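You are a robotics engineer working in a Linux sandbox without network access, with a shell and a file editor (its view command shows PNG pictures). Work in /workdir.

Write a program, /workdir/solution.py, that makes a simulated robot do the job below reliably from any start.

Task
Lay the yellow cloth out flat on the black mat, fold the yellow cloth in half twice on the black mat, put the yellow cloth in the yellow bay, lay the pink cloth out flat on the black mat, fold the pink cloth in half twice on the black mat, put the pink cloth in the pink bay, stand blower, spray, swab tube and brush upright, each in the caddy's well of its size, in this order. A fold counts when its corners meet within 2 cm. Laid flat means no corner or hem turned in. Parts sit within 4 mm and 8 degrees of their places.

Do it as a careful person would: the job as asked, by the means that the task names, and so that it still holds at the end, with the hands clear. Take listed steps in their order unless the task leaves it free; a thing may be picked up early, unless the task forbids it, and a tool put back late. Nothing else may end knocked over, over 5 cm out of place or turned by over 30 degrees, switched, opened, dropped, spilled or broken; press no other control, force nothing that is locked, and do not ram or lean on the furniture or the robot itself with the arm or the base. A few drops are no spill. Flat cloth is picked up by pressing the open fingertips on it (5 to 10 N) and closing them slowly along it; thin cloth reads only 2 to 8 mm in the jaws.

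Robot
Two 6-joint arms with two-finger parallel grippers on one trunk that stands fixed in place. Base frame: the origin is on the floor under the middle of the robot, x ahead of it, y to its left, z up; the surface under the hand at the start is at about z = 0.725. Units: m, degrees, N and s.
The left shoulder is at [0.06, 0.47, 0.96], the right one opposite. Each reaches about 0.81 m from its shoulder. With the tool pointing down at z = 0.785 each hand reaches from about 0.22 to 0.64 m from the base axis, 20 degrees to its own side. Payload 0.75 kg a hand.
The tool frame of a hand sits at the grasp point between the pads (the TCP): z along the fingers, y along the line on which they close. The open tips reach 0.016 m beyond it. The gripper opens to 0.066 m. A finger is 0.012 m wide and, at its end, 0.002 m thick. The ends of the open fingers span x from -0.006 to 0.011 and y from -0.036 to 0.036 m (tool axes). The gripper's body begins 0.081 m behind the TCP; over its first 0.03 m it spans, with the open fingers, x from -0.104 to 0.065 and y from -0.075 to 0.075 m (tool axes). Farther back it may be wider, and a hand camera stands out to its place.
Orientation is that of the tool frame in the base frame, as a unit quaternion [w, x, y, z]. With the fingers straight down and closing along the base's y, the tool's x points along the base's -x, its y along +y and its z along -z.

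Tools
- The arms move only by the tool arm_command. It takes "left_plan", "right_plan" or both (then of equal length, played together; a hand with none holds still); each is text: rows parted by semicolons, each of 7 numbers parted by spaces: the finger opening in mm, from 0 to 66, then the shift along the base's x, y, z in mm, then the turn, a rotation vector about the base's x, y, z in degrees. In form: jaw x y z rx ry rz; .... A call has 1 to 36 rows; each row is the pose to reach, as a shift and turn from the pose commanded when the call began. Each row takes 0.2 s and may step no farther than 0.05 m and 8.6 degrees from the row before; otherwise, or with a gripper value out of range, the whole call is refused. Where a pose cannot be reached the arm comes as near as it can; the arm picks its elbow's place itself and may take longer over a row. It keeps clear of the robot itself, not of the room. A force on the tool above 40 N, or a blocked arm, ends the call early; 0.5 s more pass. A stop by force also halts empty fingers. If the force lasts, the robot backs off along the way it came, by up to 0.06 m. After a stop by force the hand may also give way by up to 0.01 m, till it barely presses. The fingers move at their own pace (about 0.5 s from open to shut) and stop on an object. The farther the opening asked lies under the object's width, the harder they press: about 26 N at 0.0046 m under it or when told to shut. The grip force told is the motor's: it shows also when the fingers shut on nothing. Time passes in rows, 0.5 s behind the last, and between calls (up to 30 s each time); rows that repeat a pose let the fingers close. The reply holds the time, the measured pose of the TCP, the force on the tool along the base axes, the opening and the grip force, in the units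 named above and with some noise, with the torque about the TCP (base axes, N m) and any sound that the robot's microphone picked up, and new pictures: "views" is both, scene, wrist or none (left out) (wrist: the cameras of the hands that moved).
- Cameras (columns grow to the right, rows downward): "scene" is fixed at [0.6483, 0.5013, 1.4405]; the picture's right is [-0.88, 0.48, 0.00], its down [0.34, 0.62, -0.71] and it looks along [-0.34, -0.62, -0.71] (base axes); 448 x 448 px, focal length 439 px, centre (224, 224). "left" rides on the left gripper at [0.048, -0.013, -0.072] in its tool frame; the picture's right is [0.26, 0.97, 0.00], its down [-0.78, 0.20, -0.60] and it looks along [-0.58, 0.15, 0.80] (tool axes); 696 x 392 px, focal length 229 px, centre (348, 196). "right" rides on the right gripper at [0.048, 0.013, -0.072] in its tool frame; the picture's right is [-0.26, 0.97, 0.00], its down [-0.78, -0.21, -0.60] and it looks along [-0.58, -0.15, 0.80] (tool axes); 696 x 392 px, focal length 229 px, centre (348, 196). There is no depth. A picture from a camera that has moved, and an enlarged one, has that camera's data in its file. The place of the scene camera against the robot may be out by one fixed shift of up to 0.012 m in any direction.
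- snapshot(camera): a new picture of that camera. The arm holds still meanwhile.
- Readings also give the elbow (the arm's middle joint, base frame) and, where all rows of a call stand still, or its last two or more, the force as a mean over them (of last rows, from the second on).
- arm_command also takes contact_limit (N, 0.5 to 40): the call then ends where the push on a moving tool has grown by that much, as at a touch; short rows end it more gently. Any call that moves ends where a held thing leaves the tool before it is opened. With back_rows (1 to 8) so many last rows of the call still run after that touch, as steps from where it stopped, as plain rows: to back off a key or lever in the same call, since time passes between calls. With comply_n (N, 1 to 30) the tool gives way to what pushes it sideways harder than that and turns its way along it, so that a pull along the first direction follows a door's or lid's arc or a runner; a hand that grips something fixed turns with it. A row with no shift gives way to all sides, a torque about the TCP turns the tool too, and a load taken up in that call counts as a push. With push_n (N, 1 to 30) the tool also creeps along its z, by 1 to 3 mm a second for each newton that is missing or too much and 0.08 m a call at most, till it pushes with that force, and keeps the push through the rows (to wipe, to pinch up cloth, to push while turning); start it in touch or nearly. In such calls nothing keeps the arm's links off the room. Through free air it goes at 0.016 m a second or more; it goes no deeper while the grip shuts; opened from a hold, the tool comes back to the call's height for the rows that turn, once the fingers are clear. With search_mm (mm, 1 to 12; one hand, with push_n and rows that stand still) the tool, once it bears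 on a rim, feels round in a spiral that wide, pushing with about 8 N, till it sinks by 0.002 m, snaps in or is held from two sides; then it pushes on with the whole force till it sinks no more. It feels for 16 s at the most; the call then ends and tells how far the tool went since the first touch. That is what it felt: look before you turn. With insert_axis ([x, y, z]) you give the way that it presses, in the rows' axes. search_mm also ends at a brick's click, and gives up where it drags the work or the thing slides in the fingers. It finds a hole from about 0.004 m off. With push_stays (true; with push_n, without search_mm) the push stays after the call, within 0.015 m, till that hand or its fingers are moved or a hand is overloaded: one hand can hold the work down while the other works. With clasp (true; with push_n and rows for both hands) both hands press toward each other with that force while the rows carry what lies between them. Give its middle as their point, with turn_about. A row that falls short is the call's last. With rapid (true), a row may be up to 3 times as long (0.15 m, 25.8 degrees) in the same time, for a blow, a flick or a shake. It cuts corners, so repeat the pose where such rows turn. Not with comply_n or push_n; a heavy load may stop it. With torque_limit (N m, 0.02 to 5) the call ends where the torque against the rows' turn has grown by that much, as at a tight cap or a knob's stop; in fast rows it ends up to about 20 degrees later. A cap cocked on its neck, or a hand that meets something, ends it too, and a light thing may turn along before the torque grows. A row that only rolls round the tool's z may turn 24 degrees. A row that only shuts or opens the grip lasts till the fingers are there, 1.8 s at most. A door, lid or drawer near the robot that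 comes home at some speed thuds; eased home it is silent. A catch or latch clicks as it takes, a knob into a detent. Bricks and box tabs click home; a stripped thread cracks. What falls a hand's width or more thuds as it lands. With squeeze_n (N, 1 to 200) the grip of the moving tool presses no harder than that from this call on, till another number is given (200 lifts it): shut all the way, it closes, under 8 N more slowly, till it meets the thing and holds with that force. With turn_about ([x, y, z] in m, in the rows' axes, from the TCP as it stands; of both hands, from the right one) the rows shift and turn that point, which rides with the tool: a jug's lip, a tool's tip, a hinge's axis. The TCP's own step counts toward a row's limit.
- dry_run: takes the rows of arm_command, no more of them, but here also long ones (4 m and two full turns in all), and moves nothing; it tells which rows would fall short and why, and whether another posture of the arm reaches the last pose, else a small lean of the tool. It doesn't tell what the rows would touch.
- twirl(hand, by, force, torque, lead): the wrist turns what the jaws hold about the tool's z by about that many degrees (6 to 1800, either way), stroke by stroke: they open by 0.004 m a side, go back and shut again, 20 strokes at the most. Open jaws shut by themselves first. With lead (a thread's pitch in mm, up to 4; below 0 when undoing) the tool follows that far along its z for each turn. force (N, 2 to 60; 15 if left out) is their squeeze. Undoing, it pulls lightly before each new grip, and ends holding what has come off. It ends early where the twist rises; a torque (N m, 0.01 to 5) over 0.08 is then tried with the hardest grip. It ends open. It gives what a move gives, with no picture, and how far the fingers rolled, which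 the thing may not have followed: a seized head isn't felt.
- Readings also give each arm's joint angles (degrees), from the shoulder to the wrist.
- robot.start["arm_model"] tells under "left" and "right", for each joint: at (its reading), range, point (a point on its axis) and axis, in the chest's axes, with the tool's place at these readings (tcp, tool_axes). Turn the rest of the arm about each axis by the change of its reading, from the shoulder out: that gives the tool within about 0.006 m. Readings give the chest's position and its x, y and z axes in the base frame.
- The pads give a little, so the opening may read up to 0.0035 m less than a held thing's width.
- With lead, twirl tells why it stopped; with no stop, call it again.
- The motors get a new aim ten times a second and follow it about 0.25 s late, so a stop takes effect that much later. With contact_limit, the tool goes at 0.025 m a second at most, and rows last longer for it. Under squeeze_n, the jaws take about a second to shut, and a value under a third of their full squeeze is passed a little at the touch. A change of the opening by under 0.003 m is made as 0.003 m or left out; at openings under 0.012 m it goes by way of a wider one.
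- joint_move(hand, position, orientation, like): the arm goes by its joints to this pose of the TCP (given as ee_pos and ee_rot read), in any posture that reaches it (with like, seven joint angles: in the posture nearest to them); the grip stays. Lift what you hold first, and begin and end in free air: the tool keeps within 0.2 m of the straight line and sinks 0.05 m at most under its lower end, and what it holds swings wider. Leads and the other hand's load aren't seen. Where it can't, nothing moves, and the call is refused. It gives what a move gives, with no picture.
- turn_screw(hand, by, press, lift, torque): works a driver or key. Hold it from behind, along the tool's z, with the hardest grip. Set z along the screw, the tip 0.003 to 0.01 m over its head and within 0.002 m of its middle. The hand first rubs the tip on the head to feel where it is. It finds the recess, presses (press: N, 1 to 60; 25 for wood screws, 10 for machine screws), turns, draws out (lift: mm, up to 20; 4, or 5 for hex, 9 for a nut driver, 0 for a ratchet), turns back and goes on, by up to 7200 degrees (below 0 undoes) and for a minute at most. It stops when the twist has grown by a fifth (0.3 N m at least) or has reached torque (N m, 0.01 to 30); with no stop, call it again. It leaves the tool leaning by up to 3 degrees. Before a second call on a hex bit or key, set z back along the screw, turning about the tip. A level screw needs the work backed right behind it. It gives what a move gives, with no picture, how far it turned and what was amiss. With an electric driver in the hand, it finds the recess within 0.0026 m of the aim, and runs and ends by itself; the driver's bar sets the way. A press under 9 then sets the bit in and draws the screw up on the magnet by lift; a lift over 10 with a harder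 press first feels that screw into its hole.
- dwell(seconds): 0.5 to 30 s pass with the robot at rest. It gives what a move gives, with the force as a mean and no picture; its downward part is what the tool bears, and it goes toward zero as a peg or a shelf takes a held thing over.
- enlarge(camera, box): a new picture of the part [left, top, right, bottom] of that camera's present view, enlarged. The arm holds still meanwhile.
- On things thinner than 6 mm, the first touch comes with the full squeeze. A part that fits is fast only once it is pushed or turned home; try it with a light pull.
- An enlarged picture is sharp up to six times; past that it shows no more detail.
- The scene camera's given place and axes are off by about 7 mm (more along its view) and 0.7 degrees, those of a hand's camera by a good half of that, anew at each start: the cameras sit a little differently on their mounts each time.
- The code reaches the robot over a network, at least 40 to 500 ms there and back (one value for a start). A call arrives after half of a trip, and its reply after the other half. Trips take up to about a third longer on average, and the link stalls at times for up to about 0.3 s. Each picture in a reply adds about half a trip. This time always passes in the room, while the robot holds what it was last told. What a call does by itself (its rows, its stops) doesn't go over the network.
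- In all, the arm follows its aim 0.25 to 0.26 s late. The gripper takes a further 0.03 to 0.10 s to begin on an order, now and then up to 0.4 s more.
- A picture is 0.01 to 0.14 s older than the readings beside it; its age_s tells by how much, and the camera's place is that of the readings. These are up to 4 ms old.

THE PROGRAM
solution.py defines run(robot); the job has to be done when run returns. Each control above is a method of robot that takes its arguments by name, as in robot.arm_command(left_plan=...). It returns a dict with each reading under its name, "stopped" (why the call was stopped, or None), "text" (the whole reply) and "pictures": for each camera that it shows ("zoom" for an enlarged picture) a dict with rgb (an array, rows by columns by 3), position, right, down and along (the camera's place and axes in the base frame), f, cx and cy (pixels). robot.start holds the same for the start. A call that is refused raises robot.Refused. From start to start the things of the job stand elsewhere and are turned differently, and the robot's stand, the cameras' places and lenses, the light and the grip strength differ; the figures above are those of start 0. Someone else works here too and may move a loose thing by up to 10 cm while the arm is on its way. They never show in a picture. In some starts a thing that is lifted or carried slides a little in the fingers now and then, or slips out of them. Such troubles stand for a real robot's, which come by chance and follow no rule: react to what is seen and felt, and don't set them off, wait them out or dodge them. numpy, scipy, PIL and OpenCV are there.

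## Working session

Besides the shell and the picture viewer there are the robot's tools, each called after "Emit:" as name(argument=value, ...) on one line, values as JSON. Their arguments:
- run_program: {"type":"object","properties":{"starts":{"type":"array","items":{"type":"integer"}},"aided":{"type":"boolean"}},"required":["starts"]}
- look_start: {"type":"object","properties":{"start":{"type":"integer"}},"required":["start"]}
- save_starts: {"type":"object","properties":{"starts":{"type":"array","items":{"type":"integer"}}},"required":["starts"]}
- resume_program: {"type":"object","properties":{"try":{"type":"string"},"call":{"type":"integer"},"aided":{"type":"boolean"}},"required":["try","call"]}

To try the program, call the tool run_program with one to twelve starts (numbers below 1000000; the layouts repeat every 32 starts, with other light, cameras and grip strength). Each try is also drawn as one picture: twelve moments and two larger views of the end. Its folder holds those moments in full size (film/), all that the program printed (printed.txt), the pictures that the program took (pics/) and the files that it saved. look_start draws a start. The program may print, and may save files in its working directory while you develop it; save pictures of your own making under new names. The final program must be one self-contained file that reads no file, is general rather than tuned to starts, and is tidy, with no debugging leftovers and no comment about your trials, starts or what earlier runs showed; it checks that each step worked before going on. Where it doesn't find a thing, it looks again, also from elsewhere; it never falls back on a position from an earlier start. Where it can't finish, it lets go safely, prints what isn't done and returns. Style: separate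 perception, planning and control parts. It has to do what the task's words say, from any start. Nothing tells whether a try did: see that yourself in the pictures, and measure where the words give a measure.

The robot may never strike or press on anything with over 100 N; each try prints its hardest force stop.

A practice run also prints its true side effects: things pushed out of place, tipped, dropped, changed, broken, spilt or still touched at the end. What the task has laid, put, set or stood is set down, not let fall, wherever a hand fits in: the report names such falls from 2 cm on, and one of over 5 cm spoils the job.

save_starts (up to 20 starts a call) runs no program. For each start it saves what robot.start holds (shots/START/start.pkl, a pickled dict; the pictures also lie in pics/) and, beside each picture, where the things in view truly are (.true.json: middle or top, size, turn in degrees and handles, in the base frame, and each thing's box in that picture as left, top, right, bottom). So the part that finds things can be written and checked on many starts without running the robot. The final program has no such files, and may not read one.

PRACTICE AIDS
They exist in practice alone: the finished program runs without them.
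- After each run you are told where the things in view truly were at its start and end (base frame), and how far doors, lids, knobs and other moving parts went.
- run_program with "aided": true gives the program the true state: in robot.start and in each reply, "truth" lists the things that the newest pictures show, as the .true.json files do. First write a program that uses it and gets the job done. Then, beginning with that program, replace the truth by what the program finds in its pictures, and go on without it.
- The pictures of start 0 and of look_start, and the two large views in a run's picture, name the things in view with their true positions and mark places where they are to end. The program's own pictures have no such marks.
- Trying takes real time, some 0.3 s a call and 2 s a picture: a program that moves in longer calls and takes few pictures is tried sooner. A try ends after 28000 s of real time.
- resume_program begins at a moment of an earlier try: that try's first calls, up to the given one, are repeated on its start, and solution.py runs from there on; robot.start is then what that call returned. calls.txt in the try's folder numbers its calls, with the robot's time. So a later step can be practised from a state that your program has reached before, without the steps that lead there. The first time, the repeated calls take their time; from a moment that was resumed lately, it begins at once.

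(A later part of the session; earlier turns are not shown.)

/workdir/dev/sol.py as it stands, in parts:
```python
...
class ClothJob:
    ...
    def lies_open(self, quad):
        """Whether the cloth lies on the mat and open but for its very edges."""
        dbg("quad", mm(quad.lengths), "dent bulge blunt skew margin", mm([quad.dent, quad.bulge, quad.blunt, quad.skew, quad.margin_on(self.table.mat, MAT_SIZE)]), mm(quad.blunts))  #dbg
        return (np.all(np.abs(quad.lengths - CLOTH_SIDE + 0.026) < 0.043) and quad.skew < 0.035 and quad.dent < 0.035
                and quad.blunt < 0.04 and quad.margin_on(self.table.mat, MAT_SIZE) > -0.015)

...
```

```bash
cd /workdir; for r in runs/091*; do echo "== $r"; grep -E "bay face|STOWED|FETCH|\] packet|REL|\] strip \[" $r/dbg.txt | sed -e 's/\.[0-9]\([],]\)/\1/g' -e 's/dent bulge blunt skew margin//' -e 's/ \[0\.[0-9]*, -*0\..*//' | uniq | cut -c1-120; done | awk '{printf "%s%s", ($0 ~ /REL/ ? " | " : "\n"), $0}' | sed -e 's/| \[[0-9]* [0-9]*s\]/|/g'
```

```text
== runs/091_start1500
[142 274s] strip [128, 254, 134, 257]  [3, 6, 6, 0, 13] | REL [[-1, -13, 0], [-5, -10, 2], [7, -13, 23]] max 27 | REL [[-2, -13, 2], [-5, -10, 3], [1, -13, 20]] max 24
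[178 331s] packet [133, 130, 133, 133] face ([126, 122, 128, 128], [-2, 3]) NEAT
[191 356s] bay face [123, 112, 124, 107] | REL [[2, 5, 2], [-1, 2, 2], [6, -13, 22]] max 27
[203 375s] bay face [125, 125, 124, 134] | REL [[-2, -20, 0], [-4, 1, 1], [-1, -13, 26]] max 29
[203 375s] STOWED yellow 0
[336 630s] strip [129, 256, 129, 259]  [2, 4, 6, 3, 11] | REL [[0, 2, 5], [42, -9, 6], [10, -5, 23]] max 43 | REL [[1, 3, 3], [43, -11, 5], [12, -2, 17]] max 45
[366 680s] packet [131, 132, 135, 129] face ([128, 111, 120, 104], [-9, 26]) bad | REL [[1, 3, 4], [42, -12, 7], [10, -1, 18]] max 44
[376 697s] packet [131, 128, 135, 130] face ([128, 98, 121, 109], [-8, 22]) bad | REL [[1, 3, 3], [42, -14, 5], [10, -1, 16]] max 45
[387 716s] packet [131, 128, 136, 132] face ([133, 114, 107, 108], [-6, 25]) bad | REL [[1, 3, 3], [42, -14, 5], [10, -1, 16]] max 45
== runs/091_start1501
[319 651s] strip [127, 258, 128, 261]  [1, 4, 5, 2, 12] | REL [[6, 6, 1], [2, 1, 2], [10, 5, 7]] max 13 | REL [[7, 7, 1], [2, 1, 2], [11, 6, 5]] max 13
[353 712s] packet [131, 129, 135, 129] face ([128, 126, 122, 125], [-10, 3]) NEAT
[367 742s] bay face [127, 119, 125, 120] | REL [[3, 1, 3], [8, 6, 3], [4, -7, 6]] max 14
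[378 762s] bay face [126, 122, 127, 127] | REL [[8, 9, 1], [3, 2, 2], [4, 2, 5]] max 12
[378 762s] STOWED yellow 0
== runs/091_start1502
[288 556s] strip [128, 253, 133, 271]  [6, 3, 16, 1, 16]
[386 755s] strip [132, 259, 129, 260]  [2, 2, 4, 1, 10] | REL [[1, -2, 6], [9, 5, 10], [12, -6, 14]] max 19 | REL [[0, -3, 5], [10, 4, 9], [8, -10, 14]] max 19
[421 812s] packet [129, 127, 136, 130] face ([124, 124, 121, 117], [-11, 15]) bad | REL [[1, -2, 5], [10, 5, 8], [12, -2, 11]] max 16
[430 827s] packet [130, 129, 135, 127] face ([128, 127, 116, 122], [-15, 7]) NEAT
[448 860s] bay face [122, 114, 121, 112] | REL [[1, 0, 6], [11, 8, 9], [12, -5, 13]] max 18
[461 881s] bay face [125, 126, 122, 131] | REL [[9, 18, 4], [0, 2, 4], [10, 15, 7]] max 21
[461 881s] STOWED yellow 1
== runs/091_start1503
[205 473s] strip [128, 262, 130, 257]  [1, 1, 4, 1, 10] | REL [[3, 2, 0], [0, 3, 6], [7, -11, 21]] max 25 | REL [[3, 2, 0], [0, 4, 4], [0, -10, 15]] max 19
[237 534s] packet [129, 128, 130, 130] face ([128, 126, 128, 115], [-0, 15]) NEAT | REL [[3, 2, 0], [0, 4, 4], [0, -9, 14]] max 18
[246 553s] packet [129, 127, 130, 128] face ([128, 127, 128, 116], [-0, 12]) NEAT
[262 588s] bay face [127, 118, 126, 111] | REL [[-1, 0, 2], [0, 2, 6], [-3, -22, 14]] max 26
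[274 612s] bay face [127, 127, 126, 119] | REL [[-1, 1, 1], [-8, 4, 5], [-8, -6, 16]] max 19
[286 636s] bay face [122, 119, 133, 131] | REL [[-2, 1, 1], [-11, 6, 4], [-13, -2, 16]] max 21
[286 636s] STOWED yellow 0
== runs/091_start1504
[146 279s] strip [131, 254, 127, 259]  [2, 3, 6, 0, 16] | REL [[-33, -38, 2], [-28, -28, 6], [-16, -34, 19]] max 50 | REL [[-35, -35, 3], [-29, -27, 6], [-20, -34, 17]] max 50
[181 332s] packet [133, 123, 148, 154] face ([130, 117, 124, 117], [-11, 38]) bad | REL [[-35, -35, 3], [-29, -27, 6], [-20, -34, 17]] max 50
[392 730s] strip [126, 257, 127, 259]  [1, 6, 5, 0, 15]
[415 766s] strip [125, 257, 129, 258]  [2, 3, 5, 1, 16]
[441 804s] strip [126, 256, 128, 263]  [4, 3, 9, 3, 15]
== runs/091_start1505
[244 453s] strip [132, 254, 128, 260]  [2, 2, 6, 1, 15] | REL [[-4, -3, 1], [9, 14, 9], [2, -3, 10]] max 23 | REL [[-4, -2, 1], [10, 13, 8], [2, -4, 9]] max 22
[272 497s] packet [133, 133, 138, 133] face ([131, 128, 116, 115], [-6, 19]) bad | REL [[-4, -2, 1], [10, 14, 8], [1, -3, 9]] max 22
[281 510s] packet [130, 130, 134, 134] face ([123, 126, 127, 117], [-3, 18]) bad | REL [[-4, -2, 1], [-1, -4, 9], [9, 13, 9]] max 21
[290 524s] packet [131, 130, 131, 135] face ([129, 125, 129, 117], [1, 18]) bad | REL [[-4, -2, 1], [-1, -4, 9], [9, 13, 9]] max 21
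[409 750s] strip [133, 254, 129, 266]  [6, 4, 9, 5, 9] | REL [[1, 8, 0], [-13, 4, 9], [9, -20, 31]] max 43 | REL [[-5, 9, 0], [-14, 5, 5], [6, -18, 28]] max 40
[443 801s] packet [138, 128, 128, 138] face ([125, 127, 108, 135], [-20, 4]) bad | REL [[-8, 10, 0], [-15, 5, 2], [5, -16, 28]] max 40
[452 819s] packet [133, 129, 127, 138] face ([120, 126, 111, 135], [-17, 4]) bad | REL [[15, -10, 2], [-2, -5, 2], [12, -24, 30]] max 40
[463 839s] packet [131, 130, 129, 139] face ([119, 128, 117, 134], [-11, 4]) NEAT
[476 864s] bay face None | REL [[-16, 0, 3], [-10, 2, 3], [-9, -22, 20]] max 31
[478 866s] FETCH [ 0.5515 -0.3917] True
[496 905s] FETCH None False
== runs/091_start1506
== runs/091_start1507
[189 326s] strip [131, 259, 128, 258]  [2, 2, 4, 0, 13] | REL [[-9, -22, 2], [-11, -25, 3], [3, -3, 19]] max 31 [0.482, 0, 0.731] 0.745 | REL [[-9, -21, 2], [-11, -23, 3], [2, -2, 17]] max 28
[220 375s] packet [131, 130, 136, 137] face ([129, 126, 121, 133], [-11, 4]) NEAT
[232 397s] bay face [122, 128, 126, 128] | REL [[0, 0, 2], [5, 7, 3], [11, 5, 19]] max 23
[232 397s] STOWED yellow 0
[382 658s] strip [128, 260, 127, 260]  [1, 3, 3, 3, 12] | REL [[-1, 0, 1], [48, -16, 3], [12, -5, 34]] max 52 | REL [[-1, 1, 1], [49, -18, 3], [2, -3, 24]] max 54
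[415 704s] packet [132, 132, 130, 128] face ([127, 122, 127, 120], [-2, 7]) NEAT | REL [[-1, 0, 1], [49, -19, 3], [0, -4, 25]] max 56
[425 717s] packet [132, 132, 129, 127] face ([118, 125, 131, 122], [-0, 4]) NEAT
[441 743s] bay face [128, 98, 128, 118] | REL [[1, 2, 1], [47, -28, 2], [0, -16, 28]] max 55
[451 757s] bay face [129, 124, 127, 124] | REL [[-1, -10, 0], [45, -29, 3], [-5, -10, 26]] max 58
[451 757s] STOWED pink 0
== runs/091_start1508
[200 360s] strip [131, 256, 129, 259]  [2, 3, 5, 2, 12] | REL [[-1, 9, 1], [11, 14, 4], [16, 2, 13]] max 22 | REL [[2, 4, 0], [15, 8, 3], [13, -6, 14]] max 20
[232 410s] packet [134, 128, 138, 133] face ([134, 122, 122, 119], [-11, 16]) bad | REL [[2, 4, 0], [15, 8, 3], [13, -6, 14]] max 20 [0, 0.006, 0.732] 0.746
[241 422s] packet [134, 126, 136, 134] face ([134, 119, 122, 121], [-10, 15]) bad | REL [[2, 4, 0], [15, 8, 3], [12, -5, 13]] max 19
[253 437s] packet [134, 126, 135, 134] face ([133, 123, 122, 119], [-8, 16]) bad | REL [[2, 4, 0], [15, 8, 3], [12, -5, 13]] max 19
[386 677s] strip [132, 261, 130, 268]  [1, 1, 14, 8, 9]
[454 795s] strip [134, 257, 131, 268]  [2, 2, 14, 7, 12]
== runs/091_start1509
[175 324s] strip [135, 254, 131, 263]  [2, 3, 7, 1, 11] | REL [[-2, 3, 2], [11, 15, 13], [25, 13, 20]] max 35 | REL [[-2, 4, 1], [8, 15, 12], [22, 12, 22]] max 33
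[204 368s] packet [132, 131, 139, 129] face ([124, 130, 114, 127], [-22, 2]) bad | REL [[-2, 3, 1], [6, 15, 9], [11, 16, 12]] max 23
[216 390s] packet [129, 128, 130, 125] face ([122, 125, 116, 124], [-13, 1]) NEAT
[230 416s] bay face [117, 135, 126, 119] | REL [[-2, 4, 2], [3, 8, 12], [7, 10, 13]] max 18
[230 416s] STOWED yellow 0
[379 686s] strip [128, 257, 130, 266]  [4, 3, 9, 2, 4] | REL [[-4, 4, 6], [9, 2, 17], [12, 3, 21]] max 24 [0.397, 0, 0.732] 0.749 | REL [[-4, 4, 4], [7, 3, 13], [6, -1, 18]] max 19 [0.398, 0, 0.731] 0.746
[408 732s] packet [133, 129, 138, 137] face ([131, 125, 114, 133], [-8, 3]) NEAT
[422 758s] bay face [124, 126, 129, 107] | REL [[-3, 1, 6], [7, 0, 14], [3, -14, 19]] max 24
[432 773s] bay face [128, 127, 113, 140] | REL [[-2, 2, 5], [7, 16, 11], [0, 4, 19]] max 21
[434 775s] FETCH [ 0.3966 -0.3659] True
[446 801s] FETCH None False
== runs/091_start1510
[139 262s] strip [126, 257, 132, 265]  [1, 5, 7, 0, 15]
[162 298s] strip [127, 258, 131, 263]  [1, 5, 6, 2, 14] | REL [[0, -10, 7], [24, -1, 10], [-24, -149, 11]] max 156
[195 350s] packet [145, 136, 130, 196] face ([139, 157, 115, 181], [-19, 12]) bad
[318 590s] strip [130, 259, 130, 262]  [1, 1, 3, 2, 11]
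[340 624s] strip [128, 258, 131, 258]  [3, 1, 4, 1, 12]
[362 658s] strip [128, 254, 131, 253]  [3, 1, 5, 3, 11] | REL [[12, 16, 1], [-2, -6, 5], [-25, -139, 6]] max 159
[395 710s] packet [139, 121, 130, 179] face ([123, 140, 89, 167], [-0, 12]) bad
== runs/091_start1511
[139 248s] strip [124, 259, 128, 256]  [3, 6, 4, 1, 10] | REL [[-23, -2, 0], [-10, 25, 13], [-5, 9, 15]] max 33 | REL [[-23, -1, 0], [-10, 26, 8], [-9, 6, 13]] max 31
[175 305s] packet [130, 126, 135, 150] face ([127, 124, 111, 145], [-12, 6]) bad | REL [[-23, -1, 0], [-10, 26, 8], [-9, 6, 13]] max 31
[253 459s] strip [129, 257, 129, 265]  [1, 2, 4, 4, 4] | REL [[3, 5, 4], [19, 15, 8], [11, 12, 11]] max 25 | REL [[3, 5, 4], [18, 12, 8], [9, 9, 11]] max 23
[287 508s] packet [134, 131, 135, 127] face ([131, 129, 121, 120], [-12, 2]) NEAT
[303 534s] bay face [125, 126, 124, 129] | REL [[1, 3, 4], [13, 2, 9], [7, 3, 11]] max 16
[303 534s] STOWED yellow 1
[403 717s] strip [130, 262, 128, 261]  [1, 2, 4, 0, 10] | REL [[0, 2, 2], [12, 10, 13], [13, -3, 15]] max 20 | REL [[0, 2, 2], [11, 9, 12], [6, -5, 15]] max 19
[437 766s] packet [131, 129, 136, 130] face ([130, 126, 122, 113], [-9, 17]) bad | REL [[0, 2, 2], [11, 10, 11], [6, -4, 14]] max 18
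[447 780s] packet [130, 127, 134, 132] face ([117, 125, 126, 115], [-4, 17]) bad | REL [[-1, 2, 3], [11, 10, 13], [5, -4, 16]] max 20
[455 792s] packet [130, 127, 132, 133] face ([129, 124, 122, 115], [-7, 17]) bad
```

```bash
cd /workdir; ls src dev | head -120; wc -l src/*.py; cat src/f_run.py
```

```text
dev:
__pycache__
_x.py
base.py
build.py
crop.py
dbg.py
ed.py
film.py
fr.py
gfit.py
gfit2.py
gr.py
gr2.py
hem.npy
last.sh
lg.py
locks
m.py
mont.py
ov.py
par.py
pk.py
pnp.pkl
pnp.py
pnp2.pkl
rows.py
runs.py
seq.py
sol.py
src_064
src_067
src_073
src_075
src_080
src_083
src_086
src_087
src_088
src_089
src_091
stack.py
t1.py
t10.py
t11.py
t12.py
t13.py
t14.py
t15.py
t16.py
t17.py
t18.py
t19.py
t2.py
t20.py
t21.py
t22.py
t23.py
t24.py
t25.py
t26.py
t27.py
t3.py
t30.py
t31.py
t32.py
t33.py
t4.py
t40.py
t41.py
t42.py
t43.py
t44.py
t45.py
t46.py
t47.py
t48.py
t49.py
t5.py
t50.py
t51.py
t52.py
t53.py
t54.py
t55.py
t56.py
t57.py
t58.py
t59.py
t6.py
t7.py
t8.py
t9.py
tr.py
x1.py
x10.py
x11.py
x12.py
x13.py
x14.py
x15.py
x16.py
x17.py
x18.py
x19.py
x2.py
x20.py
x21.py
x22.py
x23.py
x24.py
x25.py
x26.py
x27.py
x28.py
x29.py
x3.py
x30.py
x31.py
x32.py
   189 src/a_geometry.py
   284 src/b_perception.py
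   318 src/b_perception2.py
   222 src/b_perception3.py
    91 src/c_planning.py
   544 src/c_planning2.py
   103 src/c_planning3.py
   301 src/d_control.py
    56 src/e_job.py
   359 src/e_job2.py
   221 src/e_job3.py
    24 src/f_run.py
  2712 total


# --------------------------------------------------------------------------------------
# The job: all of it
# --------------------------------------------------------------------------------------
def clear_hands(rig):
    """Opens the hands and takes them up to their places of rest."""
    rig.grip({hand: FULL_OPEN for hand in HANDS}, rows=3)
    rig.rest(*HANDS)


def run(robot):
    rig = Rig(robot)
    items = ItemJob(rig)
    steps = [("find the mat and the caddy", lambda: calibrate(rig))]
    steps += [(f"fold and stow the {colour} cloth", lambda colour=colour: ClothJob(rig, colour).do()) for colour in BAY_CENTRES]
    steps += [(f"stand the {item.name} in its well", lambda item=item: items.stand(item)) for item in ITEMS]
    try:
        while steps:
            steps[0][1]()
            steps.pop(0)
    except (Unfinished, robot.Refused) as trouble:
        print(f"Stopped: {trouble}. Not done: " + "; ".join(name for name, _ in steps))
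    clear_hands(rig)
```

```bash
cd /workdir; cat src/e_job2.py
```

```text
# --------------------------------------------------------------------------------------
# The job: one cloth
# --------------------------------------------------------------------------------------
class ClothJob:
    """Lays one cloth flat, folds it twice and puts it in its bay, looking after each move."""

    MOVES = 30
    ATTEMPTS = 10

    def __init__(self, rig, colour):
        self.rig, self.colour = rig, colour
        self.other_colour = next(other for other in BAY_CENTRES if other != colour)
        self.table = Table(rig.kinematics, rig.calibration.place("mat"), rig.calibration.place("caddy"), np.zeros((0, 2)))
        self.bay = self.table.caddy.apply(at_height(BAY_CENTRES[colour], 0.0))[:2]
        self.history, self.expected, self.leeway = History(), None, 0.0

    def silhouette(self, view, grid, colour):
        return cloth_silhouette(view, colour, grid, barred=over_caddy(self.table.caddy, grid.points(0.0), 0.003))

    def places_to_look(self):
        """Where the cloth should be, then where the scene camera shows it, then all over the table."""
        if self.expected is not None:
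            yield self.expected
        self.rig.rest(*HANDS)
        shape = self.silhouette(self.rig.look("scene"), Grid(np.array([0.15, -0.6]), np.array([0.8, 0.55]), 0.002), self.colour)
        if shape:
            yield shape.centre
        yield from (self.table.on_mat(0.0, y) for y in (0.0, 0.25, 0.45))

    def find(self, cover=0.16):
        """The cloth's silhouette, from a viewpoint that shows all of it."""
        for centre in self.places_to_look():
            best = None
            for attempt in range(3):
                hand = "left" if centre[1] > (0.08 if attempt < 2 else -0.05) else "right"
                view, grid = self.rig.survey(hand, centre, cover + 0.02 * attempt, 0.07)
                shape = self.silhouette(view, grid, self.colour)
                if shape is None:
                    break
                best = min(best or shape, shape, key=lambda found: found.hidden)
                if shape.hidden < 0.015:
                    break
                dbg("hidden", shape.hidden); draw(shape, view, "hidden")  #dbg
                centre = (shape.rim.min(axis=0) + shape.rim.max(axis=0)) / 2
            if best:
                other = self.silhouette(view, grid, self.other_colour)
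                self.table.other_cloth = other.rim if other else self.table.other_cloth
                self.expected = best.centre
                report(self, best); checkpoint(self, 'see')  #dbg
                return best
        raise Unfinished(f"the {self.colour} cloth was not found")

    def lies_open(self, quad):
        """Whether the cloth lies on the mat and open but for its very edges."""
        dbg("quad", mm(quad.lengths), "dent bulge blunt skew margin", mm([quad.dent, quad.bulge, quad.blunt, quad.skew, quad.margin_on(self.table.mat, MAT_SIZE)]), mm(quad.blunts))  #dbg
        return (np.all(np.abs(quad.lengths - CLOTH_SIDE + 0.026) < 0.043) and quad.skew < 0.035 and quad.dent < 0.035
                and quad.blunt < 0.04 and quad.margin_on(self.table.mat, MAT_SIZE) > -0.015)

    def stroke_out(self, plan):
        if plan:
            hand, stroke = plan
            if self.rig.approach({hand: stroke}):
                self.rig.iron({hand: stroke})
            self.rig.withdraw([hand])

    def iron(self, sheet):
        """Strokes out the edges that are turned up or in, while that promises to be enough.
        Gives the sheet as it then lies."""
        tried = []
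        for _ in range(3):
            lacks = plan_ironing(find_lacks(sheet), tried)
            offsets(self, sheet, "iron"); dbg("lacks", [(each.rank, mm(each.depth)) for each in lacks])  #dbg
            plans = list(filter(None, [ironing_stroke(self.table, lack) for lack in lacks]))
            if not plans or not self.lies_open(sheet):
                break
            tried += lacks
            draw(sheet.shape, sheet.shape.view, "iron", [(s.pose.tip[:2], s.pose.tip[:2] + 1.8 * s.drift[:2]) for _, s in plans])  #dbg
            for plan in plans:
                self.stroke_out(plan)
            sheet = Quad(self.find())
        return sheet

    def lay_flat(self):
        """Spreads the cloth by ever better corners, and irons it, till it lies flat on the mat."""
        best_area, idle, tolerance = 0.0, 0, 0.014
        for _ in range(self.MOVES):
            sheet = Quad(self.find())
            if self.table.is_crowded and self.make_room():
                continue
            if self.lies_open(sheet):
                sheet = self.iron(sheet)
                dbg("worst", mm(worst_lack(sheet)))  #dbg
                if worst_lack(sheet) < tolerance and sheet.skew < 0.02 and sheet.margin_on(self.table.mat, MAT_SIZE) > -0.008:
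                    return sheet
                tolerance += 0.001
            shape = sheet.shape
            best_area, idle = (shape.area, 0) if shape.area > best_area + 0.003 else (best_area, idle + 1)
            self.history.in_vain = idle > 0 and shape.area < 0.8 * CLOTH_SIDE ** 2
            stuck = idle > 3 and self.history.in_vain
            spread = None if stuck else plan_spread(self.table, shape, self.history)
            if spread:
                show(shape, "spread", spread.grasps, spread.handles)  #dbg
                (self.lay_on_mat if spread.lay else self.spread)(spread)
                continue
            drag = plan_drag(self.table, shape, self.history)
            if drag is None:
                raise Unfinished(f"the {self.colour} cloth is out of reach")
            show(shape, "drag", {drag.hand: drag.grasp}, {drag.hand: drag.handle})  #dbg
            self.drag(drag)
            best_area, idle = 0.0, 0
        raise Unfinished(f"the {self.colour} cloth could not be laid flat")

    def make_room(self):
        """Drags the other cloth away from the mat. Gives whether it could be reached."""
        other = ClothJob(self.rig, self.other_colour)
        other.expected = self.table.other_cloth.mean(axis=0)
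        shape = other.find()
        plan = plan_drag(other.table, shape, other.history, aside=True) or plan_drag(other.table, shape, other.history)
        if plan:
            show(shape, "drag", {plan.hand: plan.grasp}, {plan.hand: plan.handle}); dbg("ROOM")  #dbg
            other.drag(plan)
            self.table.other_cloth, self.history = np.zeros((0, 2)), History()
        return plan is not None

    def take(self, grasps, handles):
        """Takes hold and lifts a little. If a hand is empty, lets go again and notes where."""
        rig = self.rig
        if len(rig.take(grasps)) == len(grasps):
            rig.shift({hand: 0.025 * UP for hand in grasps}, speed=0.08)
            state(rig, grasps, "lifted")  #dbg
        empty = [hand for hand in grasps if hand not in rig.holding(grasps) or rig.jaw[hand] > 0]
        if empty:
            dbg("MISSED", empty)  #dbg
            self.history.missed += [handles[hand].point for hand in empty]
            rig.let_go(grasps)
        return not empty

    def set_down(self, hands):
        """After a move was cut short: lowers whatever the hands hold on to the table."""
        rig = self.rig
        dbg("SET DOWN")  #dbg
        ends = {hand: rig.pose(hand) for hand in hands}
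        aside = at_height(self.table.on_mat(0.0, 0.05) - np.mean([pose.tip[:2] for pose in ends.values()], axis=0), 0.0)
        for height in (max(0.82, *(pose.tip[2] for pose in ends.values())), MAT_Z + 0.035):
            rig.follow({hand: leaning_into_reach(rig.kinematics[hand], tip_pose(at_height(pose.tip + aside, height), pose.R))
                        for hand, pose in ends.items()}, speed=0.12)
        rig.let_go(hands)
        self.history, self.expected = History(), self.table.on_mat(0.0, 0.05)

    def drag(self, plan):
        rig, hand = self.rig, plan.hand
        if not self.take({hand: plan.grasp}, {hand: plan.handle}):
            return
        if rig.pursue({hand: plan.rise}, pause=2) or rig.pursue({hand: plan.lay}):
            return self.set_down([hand])
        rig.let_go([hand])
        start, end = plan.rise[-1].tip[:2], plan.lay[-1].tip[:2]
        self.history = History(unit(start - end), [end] * int(plan.handle.merit > 0.9))
        self.expected = end + 0.15 * self.history.trail

    def tauten(self, span, now):
        """Draws the hands apart till the cloth between them is taut. Gives its length, or None."""
        rig, now = self.rig, now.copy()
        length = span_state({hand: rig.pose(hand) for hand in HANDS})[4]
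        for step in range(10):
            now[4] += 0.022
            stop = rig.follow(span.paths([now]), speed=0.07, pause=1)
            before, length = length, span_state({hand: rig.pose(hand) for hand in HANDS})[4]
            pull = (rig.force("right") - rig.force("left"))[:2] @ direction(now[3])
            dbg("tauten", mm([now[4], length, length - before]), round(pull, 1))  #dbg
            if stop or len(rig.holding(HANDS)) < 2 or length > 0.34:
                break
            if pull > 16 or step and length - before < 0.01:
                return length - 0.004
        return None

    def spread(self, plan):
        """Hangs the cloth from both hands, draws it taut and trails it out."""
        rig, span = self.rig, plan.span
        if not self.take(plan.grasps, plan.handles):
            return
        *up, hanging = rise(self.table, {hand: rig.pose(hand) for hand in HANDS})
        if rig.pursue(span.paths([*up, hanging])):
            return self.set_down(HANDS)
        taut = self.tauten(span, hanging)
        length = taut or span_state({hand: rig.pose(hand) for hand in HANDS})[4]
        start, *lay = outward_lay(self.table, length)
        state(rig, HANDS, "taut neat False")  #dbg
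        if (rig.pursue(span.paths(between([*hanging[:4], length, 0.0], start, 3)), pause=3)
                or rig.pursue(span.paths(lay), speed=0.15, pause=1)):
            return self.set_down(HANDS)
        ends = [rig.pose(hand).tip[:2] for hand in HANDS if plan.handles[hand].merit > 0.9]
        rig.let_go(HANDS)
        self.history = History(direction(180), ends, doubled=taut is not None and taut > 0.255)
        self.expected = lay[-1][:2] + 0.115 * self.history.trail

    def lay_on_mat(self, plan):
        """Hangs the cloth from a line across it and trails it on to the mat. Gives whether it did."""
        rig, span, lay = self.rig, plan.span, plan.lay
        if not self.take(plan.grasps, plan.handles):
            return False
        if (rig.pursue(span.paths(rise(self.table, {hand: rig.pose(hand) for hand in HANDS}, lay)), speed=0.17, pause=3)
                or rig.pursue(span.paths(lay[1:]), speed=0.13, pause=1)):
            self.set_down(HANDS)
            return False
        state(rig, HANDS, "laid")  #dbg
        self.unroll({hand: direction(lay[-1][3] - 90 + 15 * side) for hand, side in SIDES.items()})
        self.history, self.expected = History(direction(180)), lay[-1][:2] - [0.1, 0.0]
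        return True

    def unroll(self, ways):
        """Lets go of an edge that was trailed to its place, and strokes out what the fingers had rolled up."""
        rig = self.rig
        strokes = unrolling_strokes(rig.kinematics, {hand: rig.pose(hand) for hand in ways}, ways)
        dbg("unroll", list(strokes))  #dbg
        rig.grip({hand: 34.0 for hand in ways})
        rig.shift({hand: 0.03 * UP for hand in ways}, speed=0.1)
        if strokes:
            rig.iron(strokes)
        rig.withdraw(ways)

    def fold_lengthwise(self, sheet):
        """Lifts the cloth by the middles of its side hems and trails it on to the mat, doubled."""
        plan = plan_first_fold(self.table, sheet, self.bay)
        show(sheet.shape, "fold1", plan.grasps if plan else {})  #dbg
        if plan is None or not self.lay_on_mat(plan):
            return None
        self.history, self.expected = History(direction(180), doubled=True), plan.lay[-1][:2] - [0.045, 0.0]
        return self.inspect_strip()

    def inspect_strip(self):
        """The once folded cloth if it is neat, else None."""
        strip = Strip(self.find(0.14))
        dbg("strip", mm(strip.lengths), "dent bulge blunt skew margin", mm([strip.dent, strip.bulge, strip.blunt, strip.skew, strip.margin_on(self.table.mat, MAT_SIZE)]))  #dbg
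        show(strip.shape, "strip", {}); offsets(self, strip, "strip"); checkpoint(self, "strip")  #dbg
        return strip if strip.is_neat(self.leeway) else None

    def raise_end(self, strip):
        """Scoops up the strip's right end and lifts it a little. Gives the rest of its way, or None
        after laying it back, unless both layers have come along."""
        rig, hand = self.rig, "right"
        arm, along = rig.kinematics[hand], strip.inward(0)
        grasp = next(iter(double_scoops(arm, at_height(strip.rim_at(0), MAT_Z), along)), None)
        if grasp is None or not rig.take({hand: grasp}):
            rig.let_go([hand])
            return None
        lifted, *arc = second_fold_path(arm, grasp, strip.middle_of(2) - 0.017 * along - 0.002 * left_of(along))
        rig.pursue({hand: [lifted]}, speed=0.1, pause=2)
        view = rig.look(hand)
        bared = strip.rim_at(0) + np.array(list(itertools.product(np.linspace(-0.008, 0.008, 5), (0.01, 0.014, 0.018))))
        left_behind = shows_colour(view, self.colour, bared, MAT_Z)
        dbg("lift2", "left behind", "%.2f" % left_behind, "%.2f" % left_behind); dsave("lift2", (view, strip.rim_at(0))); dimg("lift2", view.rgb)  #dbg
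        if rig.holding([hand]) and left_behind < 0.15:
            return arc
        rig.pursue({hand: [grasp.shut.shifted(0.016 * UP)]}, speed=0.1, pause=1)
        self.unroll({hand: -along})
        return None

    def fold_across(self, strip):
        """Turns the strip's right half over on to the left one."""
        rig, hand = self.rig, "right"
        for tries_left in (2, 1, 0):
            arc = self.raise_end(strip)
            if arc:
                break
            strip = tries_left and self.inspect_strip()
            if not strip:
                return None
        along = unit(strip.middle_of(2) - strip.middle_of(0))
        if rig.pursue({hand: arc}, speed=0.1, pause=1):
            self.set_down([hand])
            return None
        rig.settle([hand], 0.003, 2)
        state(rig, [hand], "laid")  #dbg
        self.unroll({hand: along})
        rig.look("scene"); spread_of(self.colour)  #dbg
        self.stroke_out(ironing_stroke(self.table, Lack(strip.corners[3] - 0.004 * left_of(along), direction(heading(along) + 30), 0.03)))
        self.expected = strip.centre + 0.06 * along
        return self.inspect_packet()

    def inspect_packet(self):
        """The twice folded cloth if it is neat, or gets so once its top layer is stroked out; else None."""
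        for tries_left in (2, 1, 0):
            packet = Packet(self.find(0.1))
            report_packet(self, packet)  #dbg
            if not packet.is_compact(self.leeway):
                return None
            strokes = evening_nudges(self.rig.kinematics["right"], packet.face, MAT_Z + 0.005, packet.inward(0))
            if packet.is_neat(self.leeway) and not (strokes and tries_left == 2):
                return packet
            if not tries_left:
                return None
            if strokes:
                self.rig.nudge("right", strokes[0])
            else:
                lack, inward = packet.corners[3] - packet.face[3], unit(packet.inward(0) + packet.inward(1))
                self.stroke_out(ironing_stroke(self.table, Lack(packet.face[3] - 0.008 * inward, unit(lack), norm(lack))))

    def stow(self, packet):
        """Draws the folded cloth by its fold, low over the caddy's wall, into its bay."""
        rig, hand = self.rig, "right"
        arm = rig.kinematics[hand]
        grasp = next(iter(scoops(arm, at_height(packet.middle_of(0), MAT_Z), packet.inward(0), 32.0, 12.0, drift=0.014, force=7.0)), None)
        if grasp is None or not rig.take({hand: grasp}):
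            rig.let_go([hand])
            return False
        way, sweep = stowing_paths(arm, grasp, rig.pose(hand).tip[:2], self.bay, self.table.caddy)
        if rig.pursue({hand: way}, speed=0.08, pause=1):
            self.set_down([hand])
            return False
        rig.settle([hand], 0.003, 2)
        state(rig, [hand], "laid")  #dbg
        rig.grip({hand: 22.0})
        rig.follow({hand: sweep}, speed=0.06)
        return True

    def view_of_bay(self):
        return self.rig.survey("right", self.bay, 0.085, 0.02, (0.3,))[0]

    def even_out(self):
        """Pushes back the top layer, which slips in the stowing. Gives whether the cloth then lies well in its bay."""
        caddy = self.table.caddy
        for tries_left in (2, 1, 0):
            view = self.view_of_bay()
            face = stowed_face(view, self.colour, self.bay, caddy)
            report_bay(self, view, face)  #dbg
            if face is None:
                return False
            strokes = evening_nudges(self.rig.kinematics["right"], face, BAY_Z + 0.005, caddy.R[:2, 1])
            if not (tries_left and strokes):
                return is_whole(face, self.leeway)
            self.rig.nudge("right", strokes[0])

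    def fetch(self):
        """Takes the cloth out of its bay again, if it lies there."""
        for _ in range(3):
            heap = heap_in_bay(self.view_of_bay(), self.colour, self.bay)
            plan = None if heap is None else plan_fetch(self.table, heap)
            dbg("FETCH", heap, plan is not None)  #dbg
            if plan is None:
                return
            self.drag(plan)

    def do(self):
        _ST["cloth"] = self.colour  #dbg
        for attempt in range(self.ATTEMPTS):
            self.leeway = 0.001 * max(0, attempt - 2)
            sheet = self.lay_flat()
            checkpoint(self, "flat")  #dbg
            strip = self.fold_lengthwise(sheet)
            packet = strip and self.fold_across(strip)
            if packet and self.stow(packet) and self.even_out():
                dbg("STOWED", self.colour, attempt)  #dbg
                return
            if packet:
                self.fetch()
        raise Unfinished(f"the {self.colour} cloth could not be folded and put in its bay")
```

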